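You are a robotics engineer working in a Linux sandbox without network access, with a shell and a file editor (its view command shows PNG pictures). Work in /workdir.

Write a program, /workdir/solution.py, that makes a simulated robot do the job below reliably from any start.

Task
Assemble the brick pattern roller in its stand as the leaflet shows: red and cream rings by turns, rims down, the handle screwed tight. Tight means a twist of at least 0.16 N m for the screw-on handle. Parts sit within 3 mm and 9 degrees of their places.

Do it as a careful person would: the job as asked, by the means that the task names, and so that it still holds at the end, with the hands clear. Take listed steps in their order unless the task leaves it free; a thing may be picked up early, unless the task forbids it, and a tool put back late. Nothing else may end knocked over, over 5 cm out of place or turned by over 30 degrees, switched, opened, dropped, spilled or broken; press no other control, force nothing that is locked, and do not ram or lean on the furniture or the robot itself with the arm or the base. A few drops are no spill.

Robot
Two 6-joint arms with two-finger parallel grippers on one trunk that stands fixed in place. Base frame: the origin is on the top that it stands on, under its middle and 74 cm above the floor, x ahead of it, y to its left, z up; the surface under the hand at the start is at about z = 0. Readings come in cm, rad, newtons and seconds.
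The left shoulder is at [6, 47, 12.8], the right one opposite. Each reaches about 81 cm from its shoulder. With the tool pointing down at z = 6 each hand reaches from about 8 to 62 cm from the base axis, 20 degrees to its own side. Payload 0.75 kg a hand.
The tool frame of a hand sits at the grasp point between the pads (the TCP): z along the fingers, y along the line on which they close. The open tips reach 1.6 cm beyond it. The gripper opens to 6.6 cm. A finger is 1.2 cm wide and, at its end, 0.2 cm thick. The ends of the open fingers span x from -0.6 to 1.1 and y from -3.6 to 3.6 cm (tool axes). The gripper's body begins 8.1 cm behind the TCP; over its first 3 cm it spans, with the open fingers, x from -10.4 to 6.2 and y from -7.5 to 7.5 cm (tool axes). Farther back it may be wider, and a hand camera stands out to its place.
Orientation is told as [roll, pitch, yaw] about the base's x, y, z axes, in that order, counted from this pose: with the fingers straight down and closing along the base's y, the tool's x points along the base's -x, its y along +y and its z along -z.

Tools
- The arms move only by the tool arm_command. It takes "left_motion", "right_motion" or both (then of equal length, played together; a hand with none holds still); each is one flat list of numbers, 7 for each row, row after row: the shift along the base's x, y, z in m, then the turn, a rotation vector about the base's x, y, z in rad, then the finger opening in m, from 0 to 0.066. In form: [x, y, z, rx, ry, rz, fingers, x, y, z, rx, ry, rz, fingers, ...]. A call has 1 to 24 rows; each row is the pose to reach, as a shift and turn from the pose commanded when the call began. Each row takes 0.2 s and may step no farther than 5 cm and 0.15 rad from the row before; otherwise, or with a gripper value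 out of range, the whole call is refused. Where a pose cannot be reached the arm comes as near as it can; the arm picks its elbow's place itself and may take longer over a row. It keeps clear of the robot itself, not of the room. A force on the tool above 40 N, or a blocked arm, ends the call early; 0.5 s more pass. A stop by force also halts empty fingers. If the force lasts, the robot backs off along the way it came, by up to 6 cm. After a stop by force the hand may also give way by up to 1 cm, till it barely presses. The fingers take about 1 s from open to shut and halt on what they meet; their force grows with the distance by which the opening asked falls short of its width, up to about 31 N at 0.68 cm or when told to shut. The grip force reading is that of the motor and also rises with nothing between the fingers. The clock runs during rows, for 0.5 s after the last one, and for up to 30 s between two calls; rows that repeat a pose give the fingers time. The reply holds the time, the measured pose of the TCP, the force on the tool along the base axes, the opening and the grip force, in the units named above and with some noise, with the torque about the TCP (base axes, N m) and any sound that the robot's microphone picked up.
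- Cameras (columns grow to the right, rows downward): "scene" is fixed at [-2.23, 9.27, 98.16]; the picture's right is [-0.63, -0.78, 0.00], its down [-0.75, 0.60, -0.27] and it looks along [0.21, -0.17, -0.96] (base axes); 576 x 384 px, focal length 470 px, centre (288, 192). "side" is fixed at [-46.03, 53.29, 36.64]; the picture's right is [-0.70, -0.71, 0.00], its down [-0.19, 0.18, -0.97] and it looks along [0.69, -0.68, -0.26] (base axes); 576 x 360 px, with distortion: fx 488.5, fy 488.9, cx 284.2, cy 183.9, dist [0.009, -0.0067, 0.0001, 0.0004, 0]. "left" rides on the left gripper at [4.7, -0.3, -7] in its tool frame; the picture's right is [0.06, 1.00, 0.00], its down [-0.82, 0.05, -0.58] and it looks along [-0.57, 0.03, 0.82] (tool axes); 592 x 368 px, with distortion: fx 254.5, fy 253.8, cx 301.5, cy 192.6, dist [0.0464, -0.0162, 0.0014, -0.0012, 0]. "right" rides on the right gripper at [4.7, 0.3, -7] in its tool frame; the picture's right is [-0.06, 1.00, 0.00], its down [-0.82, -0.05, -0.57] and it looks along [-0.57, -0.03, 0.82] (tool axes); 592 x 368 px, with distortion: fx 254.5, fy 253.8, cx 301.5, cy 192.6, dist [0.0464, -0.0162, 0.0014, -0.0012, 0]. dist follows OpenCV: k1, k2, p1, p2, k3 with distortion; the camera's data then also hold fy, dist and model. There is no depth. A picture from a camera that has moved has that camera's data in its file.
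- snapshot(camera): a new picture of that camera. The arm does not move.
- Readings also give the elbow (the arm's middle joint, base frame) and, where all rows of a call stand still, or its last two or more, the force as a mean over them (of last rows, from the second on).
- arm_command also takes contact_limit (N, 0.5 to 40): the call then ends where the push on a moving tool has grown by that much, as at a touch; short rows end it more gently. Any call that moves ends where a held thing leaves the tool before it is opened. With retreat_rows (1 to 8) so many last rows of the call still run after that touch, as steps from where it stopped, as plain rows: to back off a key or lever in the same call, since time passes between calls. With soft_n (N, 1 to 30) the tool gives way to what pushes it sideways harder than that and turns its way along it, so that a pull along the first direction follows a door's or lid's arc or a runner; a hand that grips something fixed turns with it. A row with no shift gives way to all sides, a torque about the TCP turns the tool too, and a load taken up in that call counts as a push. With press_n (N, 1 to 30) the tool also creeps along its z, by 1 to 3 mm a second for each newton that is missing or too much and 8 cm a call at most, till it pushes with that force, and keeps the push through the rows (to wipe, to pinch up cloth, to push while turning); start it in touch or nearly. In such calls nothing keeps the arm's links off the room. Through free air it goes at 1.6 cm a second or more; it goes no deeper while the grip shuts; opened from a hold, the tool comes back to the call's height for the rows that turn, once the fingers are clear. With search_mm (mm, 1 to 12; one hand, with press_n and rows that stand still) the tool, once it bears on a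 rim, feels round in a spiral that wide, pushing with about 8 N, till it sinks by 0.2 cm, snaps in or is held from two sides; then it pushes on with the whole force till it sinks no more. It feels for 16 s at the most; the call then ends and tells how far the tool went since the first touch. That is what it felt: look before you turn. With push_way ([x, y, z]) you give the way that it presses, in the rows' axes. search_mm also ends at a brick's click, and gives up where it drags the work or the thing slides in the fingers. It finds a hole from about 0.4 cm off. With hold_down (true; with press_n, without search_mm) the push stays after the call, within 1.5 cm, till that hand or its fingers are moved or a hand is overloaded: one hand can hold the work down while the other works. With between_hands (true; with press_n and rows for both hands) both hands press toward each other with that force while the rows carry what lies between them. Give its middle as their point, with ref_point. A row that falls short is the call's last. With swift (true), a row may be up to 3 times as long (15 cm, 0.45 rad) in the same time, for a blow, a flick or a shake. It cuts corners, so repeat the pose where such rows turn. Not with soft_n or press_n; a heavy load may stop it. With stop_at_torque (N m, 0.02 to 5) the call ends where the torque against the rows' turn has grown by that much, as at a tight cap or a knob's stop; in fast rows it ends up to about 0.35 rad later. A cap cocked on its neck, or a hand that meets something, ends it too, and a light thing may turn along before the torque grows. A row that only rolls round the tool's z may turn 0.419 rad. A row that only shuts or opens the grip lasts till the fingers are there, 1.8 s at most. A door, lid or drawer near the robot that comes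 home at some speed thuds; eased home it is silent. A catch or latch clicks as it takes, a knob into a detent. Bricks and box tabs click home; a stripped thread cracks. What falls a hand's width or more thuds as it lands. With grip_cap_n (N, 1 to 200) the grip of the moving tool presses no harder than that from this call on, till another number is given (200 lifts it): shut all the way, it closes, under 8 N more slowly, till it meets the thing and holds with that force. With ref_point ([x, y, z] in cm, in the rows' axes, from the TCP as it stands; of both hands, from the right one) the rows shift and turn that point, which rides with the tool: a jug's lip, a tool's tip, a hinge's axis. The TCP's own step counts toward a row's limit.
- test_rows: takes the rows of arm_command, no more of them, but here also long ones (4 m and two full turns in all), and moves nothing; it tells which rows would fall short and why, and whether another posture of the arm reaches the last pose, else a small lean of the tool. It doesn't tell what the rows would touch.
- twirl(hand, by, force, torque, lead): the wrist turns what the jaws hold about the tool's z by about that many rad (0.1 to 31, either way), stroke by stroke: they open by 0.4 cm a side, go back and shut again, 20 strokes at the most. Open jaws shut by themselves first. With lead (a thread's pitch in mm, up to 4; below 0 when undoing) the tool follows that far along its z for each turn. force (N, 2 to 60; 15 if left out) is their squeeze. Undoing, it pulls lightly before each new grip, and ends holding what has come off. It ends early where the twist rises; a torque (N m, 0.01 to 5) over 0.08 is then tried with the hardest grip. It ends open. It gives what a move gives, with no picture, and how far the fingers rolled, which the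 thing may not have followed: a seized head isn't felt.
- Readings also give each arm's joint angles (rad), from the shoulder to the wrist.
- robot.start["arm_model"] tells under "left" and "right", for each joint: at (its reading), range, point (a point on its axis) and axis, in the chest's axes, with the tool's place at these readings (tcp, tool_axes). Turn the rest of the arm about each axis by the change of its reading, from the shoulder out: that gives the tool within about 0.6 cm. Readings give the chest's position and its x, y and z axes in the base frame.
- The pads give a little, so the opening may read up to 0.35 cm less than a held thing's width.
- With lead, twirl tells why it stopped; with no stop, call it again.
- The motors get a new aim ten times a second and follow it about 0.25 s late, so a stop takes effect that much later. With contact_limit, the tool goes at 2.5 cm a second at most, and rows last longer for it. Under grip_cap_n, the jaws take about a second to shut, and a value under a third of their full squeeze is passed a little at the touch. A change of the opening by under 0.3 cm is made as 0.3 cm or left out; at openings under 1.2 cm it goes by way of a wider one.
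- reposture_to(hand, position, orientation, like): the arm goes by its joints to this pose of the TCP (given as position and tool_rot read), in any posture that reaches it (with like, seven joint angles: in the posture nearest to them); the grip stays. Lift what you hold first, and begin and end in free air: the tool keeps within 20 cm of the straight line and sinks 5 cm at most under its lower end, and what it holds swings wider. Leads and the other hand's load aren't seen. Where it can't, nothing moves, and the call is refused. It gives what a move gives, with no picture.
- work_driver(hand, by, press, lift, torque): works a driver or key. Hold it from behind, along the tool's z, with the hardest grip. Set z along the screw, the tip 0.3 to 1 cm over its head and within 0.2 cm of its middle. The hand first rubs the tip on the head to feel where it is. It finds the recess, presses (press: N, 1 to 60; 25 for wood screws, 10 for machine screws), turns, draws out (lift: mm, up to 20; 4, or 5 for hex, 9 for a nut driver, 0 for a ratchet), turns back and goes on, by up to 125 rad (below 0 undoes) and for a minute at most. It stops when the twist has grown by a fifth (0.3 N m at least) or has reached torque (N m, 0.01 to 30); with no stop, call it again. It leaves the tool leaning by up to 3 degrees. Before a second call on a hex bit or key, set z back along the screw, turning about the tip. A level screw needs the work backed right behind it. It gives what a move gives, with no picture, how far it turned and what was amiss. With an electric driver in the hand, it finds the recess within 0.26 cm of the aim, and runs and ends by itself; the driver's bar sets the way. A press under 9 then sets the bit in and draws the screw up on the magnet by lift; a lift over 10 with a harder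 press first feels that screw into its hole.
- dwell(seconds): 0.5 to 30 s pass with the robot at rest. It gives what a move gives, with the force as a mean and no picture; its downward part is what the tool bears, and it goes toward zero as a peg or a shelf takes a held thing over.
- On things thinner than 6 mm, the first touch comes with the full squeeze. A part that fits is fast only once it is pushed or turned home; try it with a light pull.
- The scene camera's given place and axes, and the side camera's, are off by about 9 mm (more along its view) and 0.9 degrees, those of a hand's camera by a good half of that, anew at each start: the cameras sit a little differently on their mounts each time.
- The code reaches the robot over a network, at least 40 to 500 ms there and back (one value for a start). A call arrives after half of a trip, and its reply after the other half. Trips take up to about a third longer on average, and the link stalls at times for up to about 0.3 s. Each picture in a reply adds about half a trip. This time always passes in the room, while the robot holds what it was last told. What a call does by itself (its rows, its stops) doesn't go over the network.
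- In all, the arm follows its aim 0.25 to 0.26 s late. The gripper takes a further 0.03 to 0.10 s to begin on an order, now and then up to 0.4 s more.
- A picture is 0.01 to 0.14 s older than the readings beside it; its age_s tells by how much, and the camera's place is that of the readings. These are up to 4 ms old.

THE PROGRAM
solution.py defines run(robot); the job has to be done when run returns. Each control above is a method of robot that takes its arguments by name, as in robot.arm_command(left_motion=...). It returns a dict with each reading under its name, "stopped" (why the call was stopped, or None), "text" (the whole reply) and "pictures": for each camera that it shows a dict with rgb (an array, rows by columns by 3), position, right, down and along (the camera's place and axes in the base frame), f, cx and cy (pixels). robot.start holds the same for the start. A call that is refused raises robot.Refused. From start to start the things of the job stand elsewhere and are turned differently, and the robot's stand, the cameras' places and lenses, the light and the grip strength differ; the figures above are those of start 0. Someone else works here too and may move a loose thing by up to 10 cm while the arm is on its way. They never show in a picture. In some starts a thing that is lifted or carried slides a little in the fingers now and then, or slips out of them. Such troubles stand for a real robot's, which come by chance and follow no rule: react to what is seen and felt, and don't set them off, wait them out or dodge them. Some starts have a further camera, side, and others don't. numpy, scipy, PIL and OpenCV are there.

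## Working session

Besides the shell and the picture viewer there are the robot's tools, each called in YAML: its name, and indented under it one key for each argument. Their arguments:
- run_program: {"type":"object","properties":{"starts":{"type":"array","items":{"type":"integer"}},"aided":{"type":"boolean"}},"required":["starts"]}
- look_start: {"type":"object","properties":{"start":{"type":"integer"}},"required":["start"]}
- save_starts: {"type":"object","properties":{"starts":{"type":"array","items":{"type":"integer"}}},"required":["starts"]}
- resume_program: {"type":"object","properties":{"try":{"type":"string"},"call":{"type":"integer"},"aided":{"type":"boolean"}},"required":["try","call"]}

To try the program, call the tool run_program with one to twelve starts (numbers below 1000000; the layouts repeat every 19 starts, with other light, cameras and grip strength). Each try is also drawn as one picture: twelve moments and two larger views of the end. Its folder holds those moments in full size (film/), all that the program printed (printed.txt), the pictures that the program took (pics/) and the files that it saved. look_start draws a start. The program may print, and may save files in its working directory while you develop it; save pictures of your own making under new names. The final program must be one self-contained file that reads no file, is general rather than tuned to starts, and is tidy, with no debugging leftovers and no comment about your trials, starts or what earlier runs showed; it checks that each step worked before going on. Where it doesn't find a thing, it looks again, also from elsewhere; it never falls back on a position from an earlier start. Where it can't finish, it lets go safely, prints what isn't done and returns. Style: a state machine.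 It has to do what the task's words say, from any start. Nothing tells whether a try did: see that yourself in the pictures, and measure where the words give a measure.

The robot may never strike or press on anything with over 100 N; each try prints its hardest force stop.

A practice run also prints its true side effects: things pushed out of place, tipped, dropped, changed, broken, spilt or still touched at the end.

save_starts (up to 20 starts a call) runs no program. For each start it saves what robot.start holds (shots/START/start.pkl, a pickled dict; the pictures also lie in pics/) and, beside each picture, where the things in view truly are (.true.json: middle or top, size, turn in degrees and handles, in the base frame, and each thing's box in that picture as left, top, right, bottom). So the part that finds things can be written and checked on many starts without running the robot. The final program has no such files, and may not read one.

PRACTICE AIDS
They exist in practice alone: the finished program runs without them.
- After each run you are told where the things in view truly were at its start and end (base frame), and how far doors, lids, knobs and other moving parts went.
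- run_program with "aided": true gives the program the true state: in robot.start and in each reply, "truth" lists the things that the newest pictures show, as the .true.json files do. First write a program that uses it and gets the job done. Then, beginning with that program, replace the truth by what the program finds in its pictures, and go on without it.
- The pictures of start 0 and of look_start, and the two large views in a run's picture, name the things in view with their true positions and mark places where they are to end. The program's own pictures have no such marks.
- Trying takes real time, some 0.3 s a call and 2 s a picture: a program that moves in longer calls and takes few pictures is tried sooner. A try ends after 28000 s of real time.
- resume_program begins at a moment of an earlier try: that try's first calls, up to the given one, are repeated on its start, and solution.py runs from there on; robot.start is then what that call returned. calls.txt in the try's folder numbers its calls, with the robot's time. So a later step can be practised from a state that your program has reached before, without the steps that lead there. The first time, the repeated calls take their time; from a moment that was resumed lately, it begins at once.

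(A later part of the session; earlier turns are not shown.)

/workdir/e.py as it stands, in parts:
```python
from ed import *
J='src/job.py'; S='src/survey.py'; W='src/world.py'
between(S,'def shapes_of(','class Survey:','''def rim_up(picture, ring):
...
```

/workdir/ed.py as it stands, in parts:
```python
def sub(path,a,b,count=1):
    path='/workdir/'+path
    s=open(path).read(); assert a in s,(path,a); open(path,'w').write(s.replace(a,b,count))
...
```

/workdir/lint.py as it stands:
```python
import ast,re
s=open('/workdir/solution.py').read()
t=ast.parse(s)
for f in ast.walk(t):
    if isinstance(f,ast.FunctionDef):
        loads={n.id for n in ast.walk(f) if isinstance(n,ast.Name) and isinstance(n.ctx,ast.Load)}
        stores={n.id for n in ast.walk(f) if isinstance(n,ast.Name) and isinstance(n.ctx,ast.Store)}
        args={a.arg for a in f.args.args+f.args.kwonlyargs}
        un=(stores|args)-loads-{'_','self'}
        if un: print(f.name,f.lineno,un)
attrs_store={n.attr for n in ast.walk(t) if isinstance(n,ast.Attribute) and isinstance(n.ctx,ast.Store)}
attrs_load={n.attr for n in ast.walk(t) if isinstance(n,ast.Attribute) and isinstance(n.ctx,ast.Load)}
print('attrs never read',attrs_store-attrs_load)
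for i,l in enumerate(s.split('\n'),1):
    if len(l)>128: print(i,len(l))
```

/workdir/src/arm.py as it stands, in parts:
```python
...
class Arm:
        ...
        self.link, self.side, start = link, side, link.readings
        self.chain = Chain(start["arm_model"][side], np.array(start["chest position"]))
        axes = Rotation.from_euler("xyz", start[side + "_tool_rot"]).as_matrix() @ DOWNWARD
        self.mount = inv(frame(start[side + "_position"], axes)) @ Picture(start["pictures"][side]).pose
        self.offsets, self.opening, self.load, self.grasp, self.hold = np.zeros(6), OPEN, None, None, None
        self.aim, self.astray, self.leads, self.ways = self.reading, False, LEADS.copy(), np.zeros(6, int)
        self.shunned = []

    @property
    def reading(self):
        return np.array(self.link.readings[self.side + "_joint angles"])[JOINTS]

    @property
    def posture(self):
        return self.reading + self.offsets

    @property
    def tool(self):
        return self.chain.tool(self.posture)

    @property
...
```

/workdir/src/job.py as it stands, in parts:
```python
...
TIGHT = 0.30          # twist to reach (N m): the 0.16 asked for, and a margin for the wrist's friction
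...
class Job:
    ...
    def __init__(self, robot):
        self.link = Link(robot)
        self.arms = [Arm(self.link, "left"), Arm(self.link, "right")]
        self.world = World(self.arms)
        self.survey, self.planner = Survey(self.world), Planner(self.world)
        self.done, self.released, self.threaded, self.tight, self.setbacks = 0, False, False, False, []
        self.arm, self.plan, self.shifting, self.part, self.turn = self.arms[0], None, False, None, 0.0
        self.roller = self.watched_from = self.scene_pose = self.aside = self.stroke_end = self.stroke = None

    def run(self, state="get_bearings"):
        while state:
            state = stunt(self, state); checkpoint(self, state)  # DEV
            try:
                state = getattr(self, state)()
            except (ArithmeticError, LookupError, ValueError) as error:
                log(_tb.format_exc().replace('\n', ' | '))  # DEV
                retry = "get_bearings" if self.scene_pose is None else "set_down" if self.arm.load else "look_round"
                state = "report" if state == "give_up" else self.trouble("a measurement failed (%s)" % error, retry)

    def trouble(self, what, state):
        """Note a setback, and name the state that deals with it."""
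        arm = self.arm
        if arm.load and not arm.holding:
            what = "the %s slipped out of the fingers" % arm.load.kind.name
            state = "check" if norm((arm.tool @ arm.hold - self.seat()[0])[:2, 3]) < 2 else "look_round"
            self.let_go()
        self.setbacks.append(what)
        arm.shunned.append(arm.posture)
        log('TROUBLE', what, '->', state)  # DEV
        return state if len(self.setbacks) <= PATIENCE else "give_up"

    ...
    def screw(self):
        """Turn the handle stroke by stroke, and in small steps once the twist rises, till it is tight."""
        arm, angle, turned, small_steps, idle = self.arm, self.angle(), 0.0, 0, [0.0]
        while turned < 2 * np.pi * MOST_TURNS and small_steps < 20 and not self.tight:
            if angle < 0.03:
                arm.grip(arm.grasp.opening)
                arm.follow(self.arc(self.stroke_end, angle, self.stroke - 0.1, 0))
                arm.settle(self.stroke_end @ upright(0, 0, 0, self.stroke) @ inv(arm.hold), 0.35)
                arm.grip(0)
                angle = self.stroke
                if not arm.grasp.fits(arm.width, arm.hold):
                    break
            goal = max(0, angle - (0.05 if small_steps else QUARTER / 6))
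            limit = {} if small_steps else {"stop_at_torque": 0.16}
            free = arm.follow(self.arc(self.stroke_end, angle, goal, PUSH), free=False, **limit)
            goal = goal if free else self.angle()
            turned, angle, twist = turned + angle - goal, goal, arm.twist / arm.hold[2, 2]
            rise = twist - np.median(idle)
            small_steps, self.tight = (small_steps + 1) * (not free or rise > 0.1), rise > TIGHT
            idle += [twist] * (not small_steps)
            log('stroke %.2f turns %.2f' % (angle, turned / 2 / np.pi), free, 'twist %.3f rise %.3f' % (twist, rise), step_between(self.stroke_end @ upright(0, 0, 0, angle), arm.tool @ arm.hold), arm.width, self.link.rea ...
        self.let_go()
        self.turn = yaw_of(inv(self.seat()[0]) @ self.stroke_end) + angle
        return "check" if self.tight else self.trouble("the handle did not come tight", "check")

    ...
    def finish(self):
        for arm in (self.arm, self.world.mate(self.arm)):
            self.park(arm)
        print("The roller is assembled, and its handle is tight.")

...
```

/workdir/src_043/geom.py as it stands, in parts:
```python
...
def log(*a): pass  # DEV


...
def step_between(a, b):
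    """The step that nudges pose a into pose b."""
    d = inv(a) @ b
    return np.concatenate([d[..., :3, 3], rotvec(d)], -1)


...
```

```bash
cd /workdir && python - <<'E'
from ed import *
sub('src/job.py','''        self.done, self.released, self.threaded, self.tight, self.setbacks = 0, False, False, False, []''','''        self.done, self.released, self.threaded, self.twist, self.setbacks = 0, False, False, 0.0, []''')
sub('src/job.py','''    def run(self, state="get_bearings"):''','''    @property
    def tight(self):
        return self.twist > TIGHT

    def run(self, state="get_bearings"):''')
sub('src/job.py','''            rise = twist - np.median(idle)
            small_steps, self.tight = (small_steps + 1) * (not free or rise > 0.1), rise > TIGHT
''','''            self.twist = twist - np.median(idle)
            small_steps = (small_steps + 1) * (not free or self.twist > 0.1)
''')
sub('src/job.py',"% (twist, rise), step_between(self.stroke_end","% (twist, self.twist), step_between(self.stroke_end")
sub('src/job.py','''        print("The roller is assembled, and its handle is tight.")''','''        print("The roller is assembled, and its handle is tightened to %.2f N m." % self.twist)''')
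sub('src/job.py','''        self.setbacks.append(what)
''','''        print("Setback: %s." % what)
        self.setbacks.append(what)
''')
E
grep -n "tight" src/*.py devtail.py | cut -c1-170; python build.py final; python lint.py; python -c "import solution"
```

```text
src/head.py:6:handle is turned stroke by stroke until the wrist feels it tight. The class Job, at the end, is the state machine.
src/job.py:53:    def tight(self):
src/job.py:483:            if offset is not None and offset[2, 3] < SEATED + THREAD * (part.kind is HANDLE and not self.tight):
src/job.py:491:            return "take_handle" if not self.tight else "finish" if offset[2, 3] < SEATED else "give_up"
src/job.py:566:        """Turn the handle stroke by stroke, and in small steps once the twist rises, till it is tight."""
src/job.py:568:        while turned < 2 * np.pi * MOST_TURNS and small_steps < 20 and not self.tight:
src/job.py:588:        return "check" if self.tight else self.trouble("the handle did not come tight", "check")
src/job.py:595:        print("The roller is assembled, and its handle is tightened to %.2f N m." % self.twist)
1925 lines
outline 619 {'_eye'}
attrs never read set()
```

run_program:
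  starts: [4997,4998,4999,5000,5001,5002,5003,5004,5005,5006,5007,5008]

```text
start 4997: the program ran to its end; ended at 1007 s after 709 calls; force stops 0; side effects: none; picture: runs/044_start4997/film.png
truly, at the start (base frame, cm): roller stand middle [17.3, -2.1, 2.5], turned -89.0 degrees; roller axle middle [25.5, -27.5, 8.3], turned -90.0 degrees; end disc middle [11.5, -19.0, 1.3], turned -90.0 degrees; red pattern ring middle [11.0, 21.0, 1.4], turned -90.0 degrees; cream pattern ring middle [17.7, 12.0, 1.4], turned 1.0 degrees; red pattern ring middle [8.7, 13.3, 1.4], turned 76.0 degrees; cream pattern ring middle [28.0, 21.0, 1.4], turned -90.0 degrees; red pattern ring middle [20.9, 24.8, 1.4], turned -85.0 degrees; cream pattern ring middle [26.3, 12.9, 1.4], turned -59.0 degrees; end disc middle [25.5, -19.0, 1.3], turned -90.0 degrees; screw-on handle middle [11.5, -28.0, 3.6], turned -90.0 degrees; roller leaflet middle [46.6, -9.7, 13.3], turned -89.0 degrees; ring parts board middle [19.5, 16.5, 0.4], turned -90.0 degrees; axle parts board middle [19.5, -23.5, 1.9], turned -90.0 degrees; grey trial tile middle [51.0, -41.5, 0.4], turned -99.0 degrees
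truly, at the end (base frame, cm): roller stand middle [17.3, -2.1, 2.5], turned -89.0 degrees; roller axle middle [17.3, -2.1, 9.1], turned -1.0 degrees; end disc middle [17.3, -2.1, 7.6], turned -92.0 degrees; red pattern ring middle [17.3, -2.1, 13.0], turned -94.0 degrees; cream pattern ring middle [17.3, -2.1, 14.1], turned -4.0 degrees; red pattern ring middle [17.3, -2.1, 10.8], turned 87.0 degrees; cream pattern ring middle [17.3, -2.1, 11.9], turned -93.0 degrees; red pattern ring middle [17.3, -2.1, 8.6], turned -92.0 degrees; cream pattern ring middle [17.3, -2.1, 9.7], turned 178.0 degrees; end disc middle [17.3, -2.1, 15.1], turned 85.0 degrees; screw-on handle middle [17.3, -2.1, 18.3], turned -27.0 degrees; axle parts board middle [19.4, -23.6, 1.9], turned -90.0 degrees; sealed plaster tub middle [48.5, 56.5, 6.4], turned -75.0 degrees; grey trial tile middle [51.0, -41.5, 0.4], turned -99.0 degrees; ring parts board middle [19.5, 16.5, 0.4], turned -90.0 degrees; red trial tile middle [51.0, -58.5, 0.4], turned -84.0 degrees
Setback: the red ring is not as it was seen.
The roller is assembled, and its handle is tightened to 0.31 N m.

start 4998: the program ran to its end; ended at 1110 s after 749 calls; force stops 0; side effects: none; picture: runs/044_start4998/film.png
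truly, at the start (base frame, cm): roller stand middle [17.5, -2.0, 2.5], turned -97.0 degrees; roller axle middle [43.8, -21.1, 1.4], turned -73.0 degrees; end disc middle [11.5, -19.0, 1.3], turned -90.0 degrees; red pattern ring middle [11.2, 22.1, 1.4], turned -90.0 degrees; cream pattern ring middle [18.2, 14.4, 1.4], turned 76.0 degrees; red pattern ring middle [11.1, 13.1, 1.4], turned -90.0 degrees; cream pattern ring middle [31.2, 23.1, 1.4], turned -78.0 degrees; red pattern ring middle [19.7, 22.1, 1.4], turned -90.0 degrees; cream pattern ring middle [33.3, 11.1, 1.2], turned 60.0 degrees; end disc middle [25.5, -19.0, 1.3], turned -90.0 degrees; screw-on handle middle [11.5, -28.0, 3.6], turned -90.0 degrees; roller leaflet middle [48.6, 1.3, 13.3], turned -90.0 degrees; ring parts board middle [19.7, 17.6, 0.4], turned -90.0 degrees; axle parts board middle [19.5, -23.5, 1.9], turned -90.0 degrees; grey trial tile middle [51.0, -41.5, 0.4], turned -99.0 degrees
truly, at the end (base frame, cm): roller stand middle [17.5, -2.0, 2.5], turned -97.0 degrees; roller axle middle [17.5, -2.0, 9.1], turned 81.0 degrees; end disc middle [17.5, -2.0, 15.1], turned -102.0 degrees; red pattern ring middle [17.5, -2.0, 13.0], turned -11.0 degrees; cream pattern ring middle [17.5, -2.0, 11.9], turned 79.0 degrees; red pattern ring middle [17.5, -2.0, 10.8], turned -100.0 degrees; cream pattern ring middle [17.5, -2.0, 14.1], turned -102.0 degrees; red pattern ring middle [17.5, -2.0, 8.6], turned -9.0 degrees; cream pattern ring middle [17.5, -2.0, 9.7], turned -100.0 degrees; end disc middle [17.5, -2.0, 7.6], turned 170.0 degrees; screw-on handle middle [17.5, -2.0, 18.3], turned -20.0 degrees; axle parts board middle [19.5, -23.5, 1.9], turned -90.0 degrees; sealed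 plaster tub middle [48.5, 56.5, 6.4], turned -75.0 degrees; ring parts board middle [19.7, 17.6, 0.4], turned -90.0 degrees; grey trial tile middle [51.0, -41.5, 0.4], turned -99.0 degrees; red trial tile middle [51.0, -58.5, 0.4], turned -84.0 degrees
Setback: the axle lay awkwardly.
Setback: the red ring is not as it was seen.
The roller is assembled, and its handle is tightened to 0.31 N m.

start 4999: the program ran to its end; ended at 1132 s after 741 calls; force stops 0; side effects: none; picture: runs/044_start4999/film.png
truly, at the start (base frame, cm): roller stand middle [28.5, -9.1, 2.5], turned -82.0 degrees; roller axle middle [35.5, -32.5, 8.3], turned -90.0 degrees; end disc middle [21.5, -24.0, 1.3], turned -90.0 degrees; red pattern ring middle [16.6, 16.8, 1.4], turned 90.0 degrees; cream pattern ring middle [29.5, 7.0, 1.4], turned -90.0 degrees; red pattern ring middle [21.0, 7.0, 1.4], turned -90.0 degrees; cream pattern ring middle [38.0, 16.0, 1.4], turned -90.0 degrees; red pattern ring middle [29.2, 19.3, 1.4], turned 170.0 degrees; cream pattern ring middle [39.1, 8.5, 1.4], turned 108.0 degrees; end disc middle [35.5, -24.0, 1.3], turned -90.0 degrees; screw-on handle middle [21.5, -33.0, 3.6], turned -90.0 degrees; axle parts board middle [29.5, -28.5, 1.9], turned -90.0 degrees; ring parts board middle [29.5, 11.5, 0.4], turned -90.0 degrees; roller leaflet middle [57.1, -10.6, 13.3], turned -86.0 degrees; grey trial tile middle [61.0, -46.5, 0.4], turned -99.0 degrees
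truly, at the end (base frame, cm): roller stand middle [28.5, -9.1, 2.5], turned -82.0 degrees; roller axle middle [28.5, -9.1, 9.1], turned 5.0 degrees; end disc middle [28.5, -9.1, 7.7], turned -173.0 degrees; red pattern ring middle [28.5, -9.1, 10.8], turned -175.0 degrees; cream pattern ring middle [28.5, -9.1, 9.7], turned -85.0 degrees; red pattern ring middle [28.5, -9.1, 13.0], turned -176.0 degrees; cream pattern ring middle [28.5, -9.1, 14.1], turned 94.0 degrees; red pattern ring middle [28.5, -9.1, 8.6], turned -84.0 degrees; cream pattern ring middle [28.5, -9.1, 11.9], turned 94.0 degrees; end disc middle [28.5, -9.1, 15.1], turned 93.0 degrees; screw-on handle middle [28.5, -9.1, 18.3], turned -61.0 degrees; axle parts board middle [29.5, -28.5, 1.9], turned -90.0 degrees; ring parts board middle [29.5, 11.5, 0.4], turned -90.0 degrees
Setback: the handle did not take the thread.
Setback: the handle did not take the thread.
The roller is assembled, and its handle is tightened to 0.33 N m.

start 5000: the program ran to its end; ended at 995 s after 709 calls; force stops 0; side effects: none; picture: runs/044_start5000/film.png
truly, at the start (base frame, cm): roller stand middle [14.4, 3.8, 2.5], turned -88.0 degrees; roller axle middle [20.5, -22.5, 8.3], turned -90.0 degrees; end disc middle [6.5, -14.0, 1.3], turned -90.0 degrees; red pattern ring middle [6.7, 24.1, 1.4], turned 31.0 degrees; cream pattern ring middle [14.5, 17.0, 1.4], turned -90.0 degrees; red pattern ring middle [6.0, 17.0, 1.4], turned -90.0 degrees; cream pattern ring middle [27.8, 31.9, 1.1], turned 89.0 degrees; red pattern ring middle [14.1, 30.9, 1.4], turned -69.0 degrees; cream pattern ring middle [22.8, 21.5, 1.4], turned -174.0 degrees; end disc middle [20.5, -14.0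, 1.3], turned -90.0 degrees; screw-on handle middle [6.5, -23.0, 3.6], turned -90.0 degrees; roller leaflet middle [40.1, 2.4, 13.3], turned -89.0 degrees; sealed plaster tub middle [43.5, 61.5, 6.4], turned -75.0 degrees; axle parts board middle [14.5, -18.5, 1.9], turned -90.0 degrees; ring parts board middle [14.5, 21.5, 0.4], turned -90.0 degrees; grey trial tile middle [46.0, -36.5, 0.4], turned -99.0 degrees
truly, at the end (base frame, cm): roller stand middle [14.4, 3.7, 2.5], turned -88.0 degrees; roller axle middle [14.4, 3.8, 9.1], turned -90.0 degrees; end disc middle [14.4, 3.8, 15.1], turned -94.0 degrees; red pattern ring middle [14.4, 3.8, 13.0], turned 87.0 degrees; cream pattern ring middle [14.4, 3.8, 11.9], turned -93.0 degrees; red pattern ring middle [14.4, 3.8, 10.8], turned -92.0 degrees; cream pattern ring middle [14.4, 3.8, 9.7], turned 178.0 degrees; red pattern ring middle [14.4, 3.7, 8.6], turned -1.0 degrees; cream pattern ring middle [14.4, 3.8, 14.1], turned -94.0 degrees; end disc middle [14.4, 3.8, 7.6], turned -90.0 degrees; screw-on handle middle [14.4, 3.8, 18.3], turned -29.0 degrees; sealed plaster tub middle [43.5, 61.5, 6.4], turned -75.0 degrees; grey trial tile middle [46.0, -36.5, 0.4], turned -99.0 degrees; ring parts board middle [14.5, 21.5, 0.4], turned -90.0 degrees; red trial tile middle [46.0, -53.5, 0.4], turned -84.0 degrees; axle parts board middle [14.5, -18.5, 1.9], turned -90.0 degrees
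Setback: the axle did not go on.
Setback: the fingers did not get round the red ring.
The roller is assembled, and its handle is tightened to 0.32 N m.

start 5001: the program ran to its end; ended at 923 s after 623 calls; force stops 0; side effects: none; picture: runs/044_start5001/film.png
truly, at the start (base frame, cm): roller stand middle [21.4, -8.2, 2.5], turned -79.0 degrees; roller axle middle [44.5, -22.2, 5.7], turned -175.0 degrees; end disc middle [38.6, -30.4, 1.0], turned -177.0 degrees; red pattern ring middle [13.9, 16.0, 1.4], turned 135.0 degrees; cream pattern ring middle [24.5, 7.0, 1.4], turned -90.0 degrees; red pattern ring middle [16.0, 7.0, 1.4], turned -90.0 degrees; cream pattern ring middle [38.1, 10.6, 1.2], turned -91.0 degrees; red pattern ring middle [24.4, 17.2, 1.4], turned -27.0 degrees; cream pattern ring middle [30.8, 8.6, 1.4], turned 82.0 degrees; end disc middle [30.5, -24.0, 1.3], turned -90.0 degrees; screw-on handle middle [16.5, -33.0, 3.6], turned -90.0 degrees; ring parts board middle [24.5, 11.5, 0.4], turned -90.0 degrees; roller leaflet middle [53.7, -5.8, 13.3], turned -89.0 degrees; axle parts board middle [24.5, -28.5, 1.9], turned -90.0 degrees; grey trial tile middle [56.0, -46.5, 0.4], turned -99.0 degrees
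truly, at the end (base frame, cm): roller stand middle [21.4, -8.2, 2.5], turned -79.0 degrees; roller axle middle [21.4, -8.2, 9.1], turned -81.0 degrees; end disc middle [21.4, -8.2, 7.7], turned -81.0 degrees; red pattern ring middle [21.4, -8.2, 13.0], turned -173.0 degrees; cream pattern ring middle [21.4, -8.2, 14.1], turned -83.0 degrees; red pattern ring middle [21.4, -8.2, 8.6], turned 9.0 degrees; cream pattern ring middle [21.3, -8.2, 9.7], turned -172.0 degrees; red pattern ring middle [21.4, -8.2, 10.8], turned 8.0 degrees; cream pattern ring middle [21.4, -8.2, 11.9], turned 98.0 degrees; end disc middle [21.4, -8.2, 15.1], turned 96.0 degrees; screw-on handle middle [21.4, -8.2, 18.3], turned 44.0 degrees; axle parts board middle [24.5, -28.5, 1.9], turned -90.0 degrees; sealed plaster tub middle [53.5, 51.5, 6.4], turned -75.0 degrees; ring parts board middle [24.5, 11.5, 0.4], turned -90.0 degrees; grey trial tile middle [56.0, -46.5, 0.4], turned -99.0 degrees
The roller is assembled, and its handle is tightened to 0.30 N m.

start 5002: the program ran to its end; ended at 1151 s after 700 calls; force stops 0; side effects: none; picture: runs/044_start5002/film.png
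truly, at the start (base frame, cm): roller stand middle [22.1, -2.8, 2.5], turned -96.0 degrees; roller axle middle [43.6, -17.9, 5.8], turned 0.0 degrees; end disc middle [16.5, -19.0, 1.3], turned -90.0 degrees; red pattern ring middle [16.4, 19.3, 1.4], turned -109.0 degrees; cream pattern ring middle [24.5, 12.0, 1.4], turned -90.0 degrees; red pattern ring middle [16.0, 12.0, 1.4], turned -90.0 degrees; cream pattern ring middle [34.3, 22.8, 1.4], turned -139.0 degrees; red pattern ring middle [25.1, 26.2, 1.3], turned 141.0 degrees; cream pattern ring middle [33.0, 12.0, 1.4], turned -90.0 degrees; end disc middle [30.5, -19.0, 1.3], turned -90.0 degrees; screw-on handle middle [16.5, -28.0, 3.6], turned -90.0 degrees; ring parts board middle [24.5, 16.5, 0.4], turned -90.0 degrees; axle parts board middle [24.5, -23.5, 1.9], turned -90.0 degrees; roller leaflet middle [53.5, -5.8, 13.3], turned -91.0 degrees; grey trial tile middle [56.0, -41.5, 0.4], turned -99.0 degrees
truly, at the end (base frame, cm): roller stand middle [22.1, -2.8, 2.5], turned -96.0 degrees; roller axle middle [22.1, -2.8, 9.1], turned 82.0 degrees; end disc middle [22.1, -2.8, 15.1], turned 169.0 degrees; red pattern ring middle [22.1, -2.8, 13.0], turned -100.0 degrees; cream pattern ring middle [22.1, -2.8, 14.1], turned -101.0 degrees; red pattern ring middle [22.1, -2.8, 10.8], turned -100.0 degrees; cream pattern ring middle [22.1, -2.8, 9.7], turned -99.0 degrees; red pattern ring middle [22.1, -2.8, 8.6], turned -99.0 degrees; cream pattern ring middle [22.1, -2.8, 11.9], turned 170.0 degrees; end disc middle [22.1, -2.8, 7.6], turned -98.0 degrees; screw-on handle middle [22.1, -2.8, 18.3], turned 24.0 degrees; axle parts board middle [24.5, -23.5, 1.9], turned -90.0 degrees; sealed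 plaster tub middle [53.5, 56.5, 6.4], turned -75.0 degrees; ring parts board middle [24.5, 16.5, 0.4], turned -90.0 degrees; grey trial tile middle [56.0, -41.5, 0.4], turned -99.0 degrees
Setback: the axle did not go on.
Setback: the axle is not to be seen in its socket.
The roller is assembled, and its handle is tightened to 0.31 N m.

start 5003: the program ran to its end; ended at 1138 s after 669 calls; force stops 0; side effects: none; picture: runs/044_start5003/film.png
truly, at the start (base frame, cm): roller stand middle [17.4, -5.5, 2.5], turned -90.0 degrees; roller axle middle [39.0, -18.1, 6.1], turned 88.0 degrees; end disc middle [33.2, -24.9, 1.1], turned 93.0 degrees; red pattern ring middle [6.2, 21.6, 1.3], turned -157.0 degrees; cream pattern ring middle [18.2, 12.5, 1.4], turned 103.0 degrees; red pattern ring middle [8.0, 12.5, 1.4], turned 171.0 degrees; cream pattern ring middle [28.0, 21.0, 1.4], turned -90.0 degrees; red pattern ring middle [18.4, 24.7, 1.4], turned 6.0 degrees; cream pattern ring middle [30.8, 12.8, 1.4], turned 60.0 degrees; end disc middle [25.5, -19.0, 1.3], turned -90.0 degrees; screw-on handle middle [11.5, -28.0, 3.6], turned -90.0 degrees; roller leaflet middle [47.7, -3.5, 13.3], turned -90.0 degrees; ring parts board middle [19.5, 16.5, 0.4], turned -90.0 degrees; axle parts board middle [19.5, -23.5, 1.9], turned -90.0 degrees; grey trial tile middle [51.0, -41.5, 0.4], turned -99.0 degrees
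truly, at the end (base frame, cm): roller stand middle [17.4, -5.5, 2.5], turned -90.0 degrees; roller axle middle [17.4, -5.5, 9.1], turned -92.0 degrees; end disc middle [17.4, -5.5, 7.6], turned -92.0 degrees; red pattern ring middle [17.4, -5.5, 13.0], turned -95.0 degrees; cream pattern ring middle [17.4, -5.5, 11.9], turned 88.0 degrees; red pattern ring middle [17.4, -5.5, 10.8], turned 176.0 degrees; cream pattern ring middle [17.4, -5.5, 9.7], turned -94.0 degrees; red pattern ring middle [17.4, -5.5, 8.6], turned -3.0 degrees; cream pattern ring middle [17.4, -5.5, 14.1], turned 86.0 degrees; end disc middle [17.4, -5.5, 15.1], turned -96.0 degrees; screw-on handle middle [17.4, -5.5, 18.3], turned 79.0 degrees; axle parts board middle [19.5, -23.5, 1.9], turned -90.0 degrees; sealed plaster tub middle [48.5, 56.5, 6.4], turned -75.0 degrees; grey trial tile middle [51.0, -41.5, 0.4], turned -99.0 degrees; ring parts board middle [19.5, 16.5, 0.4], turned -90.0 degrees; red trial tile middle [51.0, -58.5, 0.4], turned -84.0 degrees
The roller is assembled, and its handle is tightened to 0.32 N m.

start 5004: the program ran to its end; ended at 1080 s after 728 calls; force stops 0; side effects: none; picture: runs/044_start5004/film.png
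truly, at the start (base frame, cm): roller stand middle [22.2, 3.0, 2.5], turned -83.0 degrees; roller axle middle [37.1, -24.8, 8.1], turned 13.0 degrees; end disc middle [16.5, -14.0, 1.3], turned -90.0 degrees; red pattern ring middle [12.8, 26.6, 1.4], turned -137.0 degrees; cream pattern ring middle [25.4, 19.1, 1.4], turned -122.0 degrees; red pattern ring middle [16.0, 17.0, 1.4], turned -90.0 degrees; cream pattern ring middle [37.9, 31.1, 1.1], turned -84.0 degrees; red pattern ring middle [23.0, 29.2, 1.4], turned -34.0 degrees; cream pattern ring middle [33.0, 17.0, 1.4], turned -90.0 degrees; end disc middle [30.5, -14.0, 1.3], turned -90.0 degrees; screw-on handle middle [16.5, -23.0, 3.6], turned -90.0 degrees; ring parts board middle [24.5, 21.5, 0.4], turned -90.0 degrees; axle parts board middle [24.5, -18.5, 1.9], turned -90.0 degrees; roller leaflet middle [52.1, -2.4, 13.3], turned -90.0 degrees; sealed plaster tub middle [53.5, 61.5, 6.4], turned -75.0 degrees
truly, at the end (base frame, cm): roller stand middle [22.2, 3.0, 2.5], turned -83.0 degrees; roller axle middle [22.2, 3.0, 9.1], turned 94.0 degrees; end disc middle [22.2, 3.0, 15.1], turned -180.0 degrees; red pattern ring middle [22.2, 3.0, 8.6], turned 3.0 degrees; cream pattern ring middle [22.2, 3.0, 14.1], turned 1.0 degrees; red pattern ring middle [22.2, 3.0, 13.0], turned 1.0 degrees; cream pattern ring middle [22.2, 3.0, 9.7], turned 93.0 degrees; red pattern ring middle [22.2, 3.0, 10.8], turned 3.0 degrees; cream pattern ring middle [22.2, 3.0, 11.9], turned 2.0 degrees; end disc middle [22.2, 3.0, 7.6], turned -86.0 degrees; screw-on handle middle [22.2, 3.0, 18.3], turned -24.0 degrees; ring parts board middle [24.5, 21.5, 0.4], turned -90.0 degrees; axle parts board middle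 [24.5, -18.5, 1.9], turned -90.0 degrees; sealed plaster tub middle [53.5, 61.5, 6.4], turned -75.0 degrees; grey trial tile middle [56.0, -36.5, 0.4], turned -99.0 degrees; red trial tile middle [56.0, -53.5, 0.4], turned -84.0 degrees
Setback: the axle did not go on.
Setback: the cream ring slipped out of the fingers.
Setback: the handle did not take the thread.
The roller is assembled, and its handle is tightened to 0.34 N m.

start 5005: the program ran to its end; ended at 888 s after 665 calls; force stops 0; side effects: none; picture: runs/044_start5005/film.png
truly, at the start (base frame, cm): roller stand middle [21.6, -2.1, 2.5], turned -88.0 degrees; roller axle middle [49.3, -33.4, 1.3], turned -85.0 degrees; end disc middle [16.5, -19.0, 1.3], turned -90.0 degrees; red pattern ring middle [16.0, 21.0, 1.4], turned -90.0 degrees; cream pattern ring middle [24.5, 12.0, 1.4], turned -90.0 degrees; red pattern ring middle [17.5, 13.7, 1.4], turned 147.0 degrees; cream pattern ring middle [33.3, 18.7, 1.4], turned 56.0 degrees; red pattern ring middle [27.1, 26.9, 1.1], turned 164.0 degrees; cream pattern ring middle [33.0, 12.0, 1.4], turned -90.0 degrees; end disc middle [30.5, -19.0, 1.3], turned -90.0 degrees; screw-on handle middle [16.5, -28.0, 3.6], turned -90.0 degrees; ring parts board middle [24.5, 16.5, 0.4], turned -90.0 degrees; axle parts board middle [24.5, -23.5, 1.9], turned -90.0 degrees; roller leaflet middle [52.4, -0.6, 13.3], turned -91.0 degrees; grey trial tile middle [56.0, -41.5, 0.4], turned -99.0 degrees
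truly, at the end (base frame, cm): roller stand middle [21.6, -2.1, 2.5], turned -88.0 degrees; roller axle middle [21.6, -2.1, 9.1], turned -1.0 degrees; end disc middle [21.6, -2.1, 15.1], turned 175.0 degrees; red pattern ring middle [21.6, -2.1, 13.0], turned -93.0 degrees; cream pattern ring middle [21.6, -2.1, 14.1], turned -94.0 degrees; red pattern ring middle [21.6, -2.1, 10.8], turned 178.0 degrees; cream pattern ring middle [21.6, -2.1, 9.7], turned 88.0 degrees; red pattern ring middle [21.6, -2.1, 8.6], turned -2.0 degrees; cream pattern ring middle [21.6, -2.1, 11.9], turned -93.0 degrees; end disc middle [21.6, -2.1, 7.6], turned -91.0 degrees; screw-on handle middle [21.6, -2.1, 18.3], turned 30.0 degrees; axle parts board middle [24.3, -23.5, 1.9], turned -90.0 degrees; ring parts board middle [24.5, 16.5, 0.4], turned -90.0 degrees; sealed plaster tub middle [53.5, 56.5, 6.4], turned -75.0 degrees; grey trial tile middle [56.0, -41.5, 0.4], turned -99.0 degrees
Setback: the axle lay awkwardly.
The roller is assembled, and its handle is tightened to 0.33 N m.

start 5006: the program ran to its end; ended at 893 s after 655 calls; force stops 0; side effects: none; picture: runs/044_start5006/film.png
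truly, at the start (base frame, cm): roller stand middle [27.1, -4.0, 2.5], turned -94.0 degrees; roller axle middle [35.5, -27.5, 8.3], turned -90.0 degrees; end disc middle [21.5, -19.0, 1.3], turned -90.0 degrees; red pattern ring middle [24.8, 21.5, 1.4], turned 28.0 degrees; cream pattern ring middle [29.5, 12.0, 1.4], turned -90.0 degrees; red pattern ring middle [20.7, 13.5, 1.4], turned -177.0 degrees; cream pattern ring middle [41.2, 19.1, 1.4], turned 168.0 degrees; red pattern ring middle [33.9, 26.5, 1.2], turned 163.0 degrees; cream pattern ring middle [38.0, 12.0, 1.4], turned -90.0 degrees; end disc middle [35.5, -19.0, 1.3], turned -90.0 degrees; screw-on handle middle [21.5, -28.0, 3.6], turned -90.0 degrees; axle parts board middle [29.5, -23.5, 1.9], turned -90.0 degrees; ring parts board middle [29.5, 16.5, 0.4], turned -90.0 degrees; roller leaflet middle [58.3, -3.0, 13.3], turned -90.0 degrees; grey trial tile middle [61.0, -41.5, 0.4], turned -99.0 degrees
truly, at the end (base frame, cm): roller stand middle [27.1, -4.0, 2.5], turned -94.0 degrees; roller axle middle [27.1, -4.0, 9.1], turned -6.0 degrees; end disc middle [27.1, -4.0, 7.6], turned 173.0 degrees; red pattern ring middle [27.1, -4.0, 13.0], turned 81.0 degrees; cream pattern ring middle [27.1, -4.0, 14.1], turned -99.0 degrees; red pattern ring middle [27.1, -4.0, 10.8], turned 172.0 degrees; cream pattern ring middle [27.1, -4.0, 11.9], turned 172.0 degrees; red pattern ring middle [27.1, -4.0, 8.6], turned -7.0 degrees; cream pattern ring middle [27.1, -4.0, 9.7], turned -98.0 degrees; end disc middle [27.1, -4.0, 15.1], turned -10.0 degrees; screw-on handle middle [27.1, -4.0, 18.3], turned -17.0 degrees; axle parts board middle [29.4, -23.6, 1.9], turned -90.0 degrees; ring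 parts board middle [29.5, 16.5, 0.4], turned -90.0 degrees; sealed plaster tub middle [58.5, 56.5, 6.4], turned -75.0 degrees
Setback: the end disc is not as it was seen.
The roller is assembled, and its handle is tightened to 0.34 N m.

start 5007: the program ran to its end; ended at 1230 s after 717 calls; force stops 0; side effects: none; picture: runs/044_start5007/film.png
truly, at the start (base frame, cm): roller stand middle [16.6, 0.9, 2.5], turned -98.0 degrees; roller axle middle [24.9, -23.2, 8.3], turned -92.0 degrees; end disc middle [11.1, -14.2, 1.3], turned -92.0 degrees; red pattern ring middle [6.0, 24.3, 1.2], turned 78.0 degrees; cream pattern ring middle [19.5, 17.0, 1.4], turned -90.0 degrees; red pattern ring middle [11.0, 17.0, 1.4], turned -90.0 degrees; cream pattern ring middle [27.0, 31.5, 1.2], turned -59.0 degrees; red pattern ring middle [19.5, 26.0, 1.4], turned -90.0 degrees; cream pattern ring middle [29.8, 21.3, 1.4], turned 156.0 degrees; end disc middle [25.1, -14.7, 1.3], turned -92.0 degrees; screw-on handle middle [10.8, -23.2, 3.6], turned -92.0 degrees; roller leaflet middle [47.0, -4.7, 13.3], turned -88.0 degrees; ring parts board middle [19.5, 21.5, 0.4], turned -90.0 degrees; axle parts board middle [19.0, -19.0, 1.9], turned -92.0 degrees
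truly, at the end (base frame, cm): roller stand middle [16.6, 0.9, 2.5], turned -98.0 degrees; roller axle middle [16.6, 0.9, 9.1], turned -10.0 degrees; end disc middle [16.6, 0.9, 15.1], turned -104.0 degrees; red pattern ring middle [16.6, 0.9, 13.0], turned 77.0 degrees; cream pattern ring middle [16.6, 0.9, 14.1], turned -14.0 degrees; red pattern ring middle [16.6, 0.9, 10.8], turned -102.0 degrees; cream pattern ring middle [16.6, 0.9, 9.7], turned 78.0 degrees; red pattern ring middle [16.6, 0.9, 8.6], turned -101.0 degrees; cream pattern ring middle [16.6, 0.9, 11.9], turned -12.0 degrees; end disc middle [16.6, 0.9, 7.6], turned -101.0 degrees; screw-on handle middle [16.6, 0.9, 18.3], turned -21.0 degrees; ring parts board middle [19.5, 21.5, 0.4], turned -90.0 degrees; axle parts board middle [18.9, -19.0, 1.9], turned -92.0 degrees; sealed plaster tub middle [48.5, 61.5, 6.4], turned -75.0 degrees; grey trial tile middle [51.0, -36.5, 0.4], turned -99.0 degrees; red trial tile middle [51.0, -53.5, 0.4], turned -84.0 degrees
Setback: no axle is within sight and reach.
The roller is assembled, and its handle is tightened to 0.30 N m.

start 5008: the program ran to its end; ended at 1004 s after 677 calls; force stops 0; side effects: none; picture: runs/044_start5008/film.png
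truly, at the start (base frame, cm): roller stand middle [17.5, -3.8, 2.5], turned -76.0 degrees; roller axle middle [43.1, -32.5, 1.4], turned -98.0 degrees; end disc middle [11.5, -19.0, 1.3], turned -90.0 degrees; red pattern ring middle [10.5, 18.8, 1.4], turned 4.0 degrees; cream pattern ring middle [19.8, 12.3, 1.4], turned -92.0 degrees; red pattern ring middle [11.3, 12.5, 1.4], turned -92.0 degrees; cream pattern ring middle [27.0, 24.8, 1.4], turned 122.0 degrees; red pattern ring middle [18.8, 26.9, 1.2], turned 96.0 degrees; cream pattern ring middle [29.6, 12.2, 1.4], turned 82.0 degrees; end disc middle [25.5, -19.0, 1.3], turned -90.0 degrees; screw-on handle middle [11.5, -28.0, 3.6], turned -90.0 degrees; roller leaflet middle [48.0, -2.9, 13.3], turned -91.0 degrees; ring parts board middle [20.0, 16.8, 0.4], turned -92.0 degrees; axle parts board middle [19.5, -23.5, 1.9], turned -90.0 degrees; grey trial tile middle [51.0, -41.6, 0.4], turned -98.0 degrees
truly, at the end (base frame, cm): roller stand middle [17.5, -3.8, 2.5], turned -76.0 degrees; roller axle middle [17.5, -3.8, 9.1], turned 12.0 degrees; end disc middle [17.5, -3.8, 15.1], turned -172.0 degrees; red pattern ring middle [17.5, -3.8, 10.8], turned 10.0 degrees; cream pattern ring middle [17.5, -3.8, 14.1], turned -81.0 degrees; red pattern ring middle [17.5, -3.8, 13.0], turned -81.0 degrees; cream pattern ring middle [17.5, -3.8, 9.7], turned 100.0 degrees; red pattern ring middle [17.5, -3.8, 8.6], turned -169.0 degrees; cream pattern ring middle [17.5, -3.8, 11.9], turned 99.0 degrees; end disc middle [17.5, -3.8, 7.6], turned -80.0 degrees; screw-on handle middle [17.5, -3.8, 18.3], turned 76.0 degrees; axle parts board middle [19.5, -23.5, 1.9], turned -90.0 degrees; sealed plaster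 tub middle [48.5, 56.5, 6.4], turned -75.0 degrees; ring parts board middle [20.0, 16.8, 0.4], turned -92.0 degrees; grey trial tile middle [51.0, -41.6, 0.4], turned -98.0 degrees; red trial tile middle [51.0, -58.5, 0.4], turned -84.0 degrees
Setback: the axle is not as it was seen.
The roller is assembled, and its handle is tightened to 0.33 N m.
```

View /workdir/runs/044_start5004/film.png

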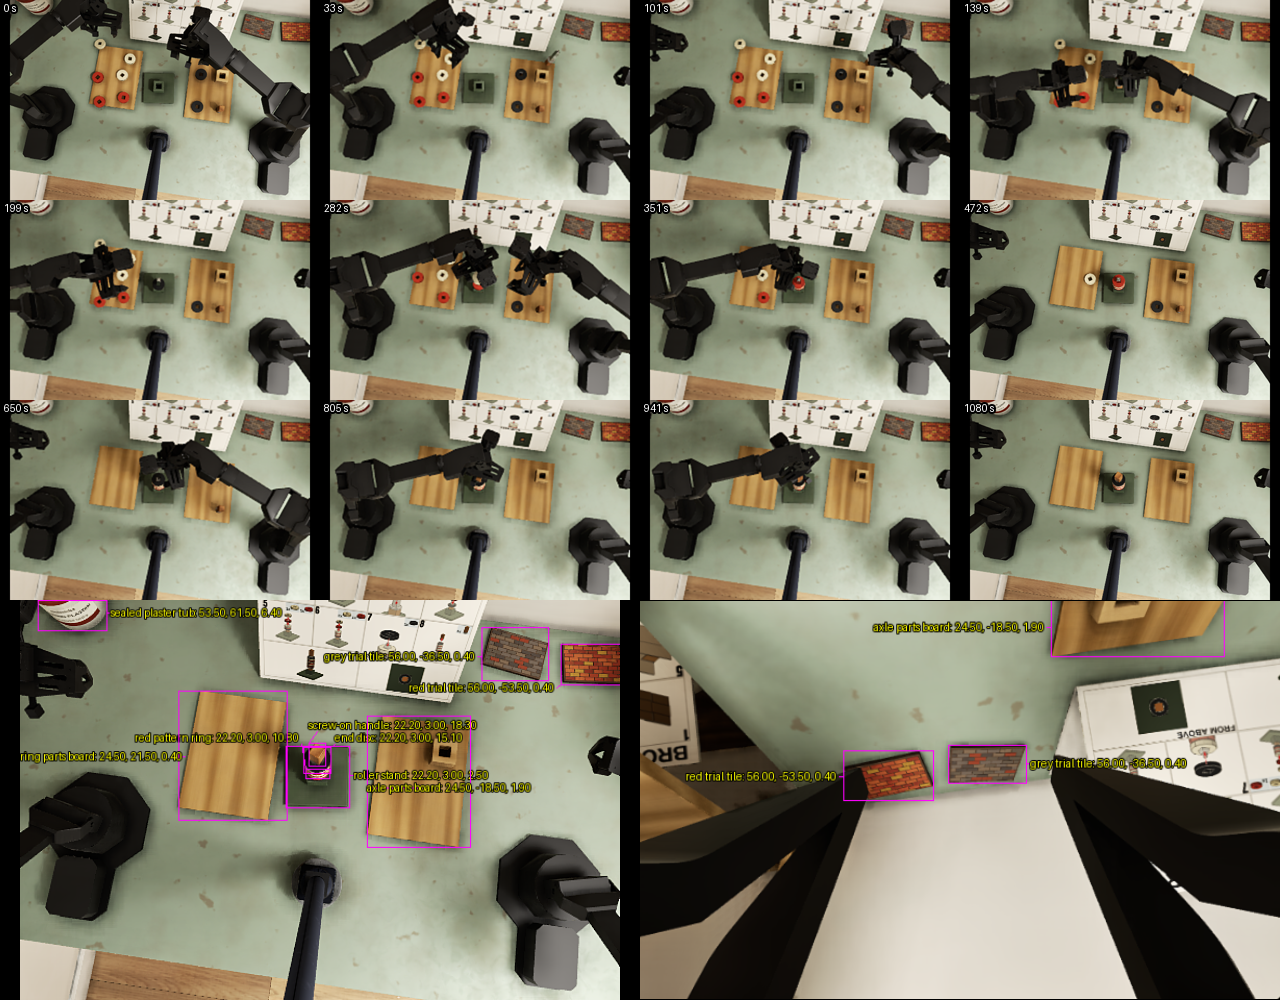

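```bash
cd /workdir && ls runs/044_start5004 runs/044_start5004/film; head -5 runs/044_start5004/calls.txt; tail -25 runs/044_start5004/calls.txt | cut -c1-200; grep -n -i "left the tool\|stopped" runs/044_start*/calls.txt | cut -c1-220 | head -30
```

```text
runs/044_start5004:
calls.txt
film
film.png
pics
printed.txt
solution.py

runs/044_start5004/film:
00_0s.png
01_33s.png
02_101s.png
03_139s.png
04_199s.png
05_282s.png
06_351s.png
07_472s.png
08_650s.png
09_805s.png
10_941s.png
11_1080s.png
1 1.3 s arm_command
2 3.0 s reposture_to
3 3.2 s test_rows
4 4.6 s arm_command
5 7.0 s reposture_to
704 1037.5 s arm_command
705 1038.7 s arm_command
706 1040.0 s arm_command
707 1041.3 s arm_command
708 1042.6 s arm_command
709 1048.1 s arm_command
710 1051.0 s arm_command
711 1051.8 s arm_command
712 1053.1 s arm_command
713 1054.0 s arm_command
714 1055.3 s arm_command
715 1056.8 s arm_command
716 1058.0 s arm_command
717 1059.3 s arm_command
718 1061.1 s arm_command
719 1062.0 s arm_command
720 1062.9 s arm_command
721 1063.9 s arm_command
722 1064.8 s arm_command
723 1066.1 s arm_command
724 1067.4 s arm_command
725 1071.1 s arm_command
726 1071.3 s snapshot
727 1076.2 s arm_command
728 1079.9 s arm_command
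```

```bash
cd /workdir && ls runs/044_start5004/pics | tail -5; cat > endshots.py <<'E'
import sys,glob,cv2,numpy as np,os
run=sys.argv[1]
tiles=[]
for d in sorted(glob.glob(f'/workdir/runs/{run}_start*')):
    f=sorted(glob.glob(d+'/pics/*.png'),key=lambda p:int(os.path.basename(p).split('_')[0]))[-1]
    im=cv2.imread(f)
    b,g,r=[im[...,k].astype(float)+6 for k in range(3)]
    m=(np.log(r/g)>0.8)&(r>60)
    m[:, :150]=0; m[:,450:]=0
    ys,xs=np.nonzero(m)
    cx,cy=(int(np.median(xs)),int(np.median(ys))) if len(xs) else (296,150)
    p=cv2.copyMakeBorder(im,100,100,100,100,0)
    c=p[cy+100-95:cy+100+65,cx+100-50:cx+100+50]
    c=cv2.resize(c,None,fx=3,fy=3,interpolation=cv2.INTER_CUBIC)
    cv2.putText(c,d.split('start')[-1],(5,20),0,0.7,(0,255,255),2)
    tiles.append(c)
while len(tiles)%6: tiles.append(np.zeros_like(tiles[0]))
cv2.imwrite(f'/workdir/v/ends_{run}.png',np.vstack([np.hstack(tiles[k:k+6]) for k in range(0,len(tiles),6)]))
E
python endshots.py 044
```

```text
557_left.png
559_left.json
559_left.png
779_right.json
779_right.png
```

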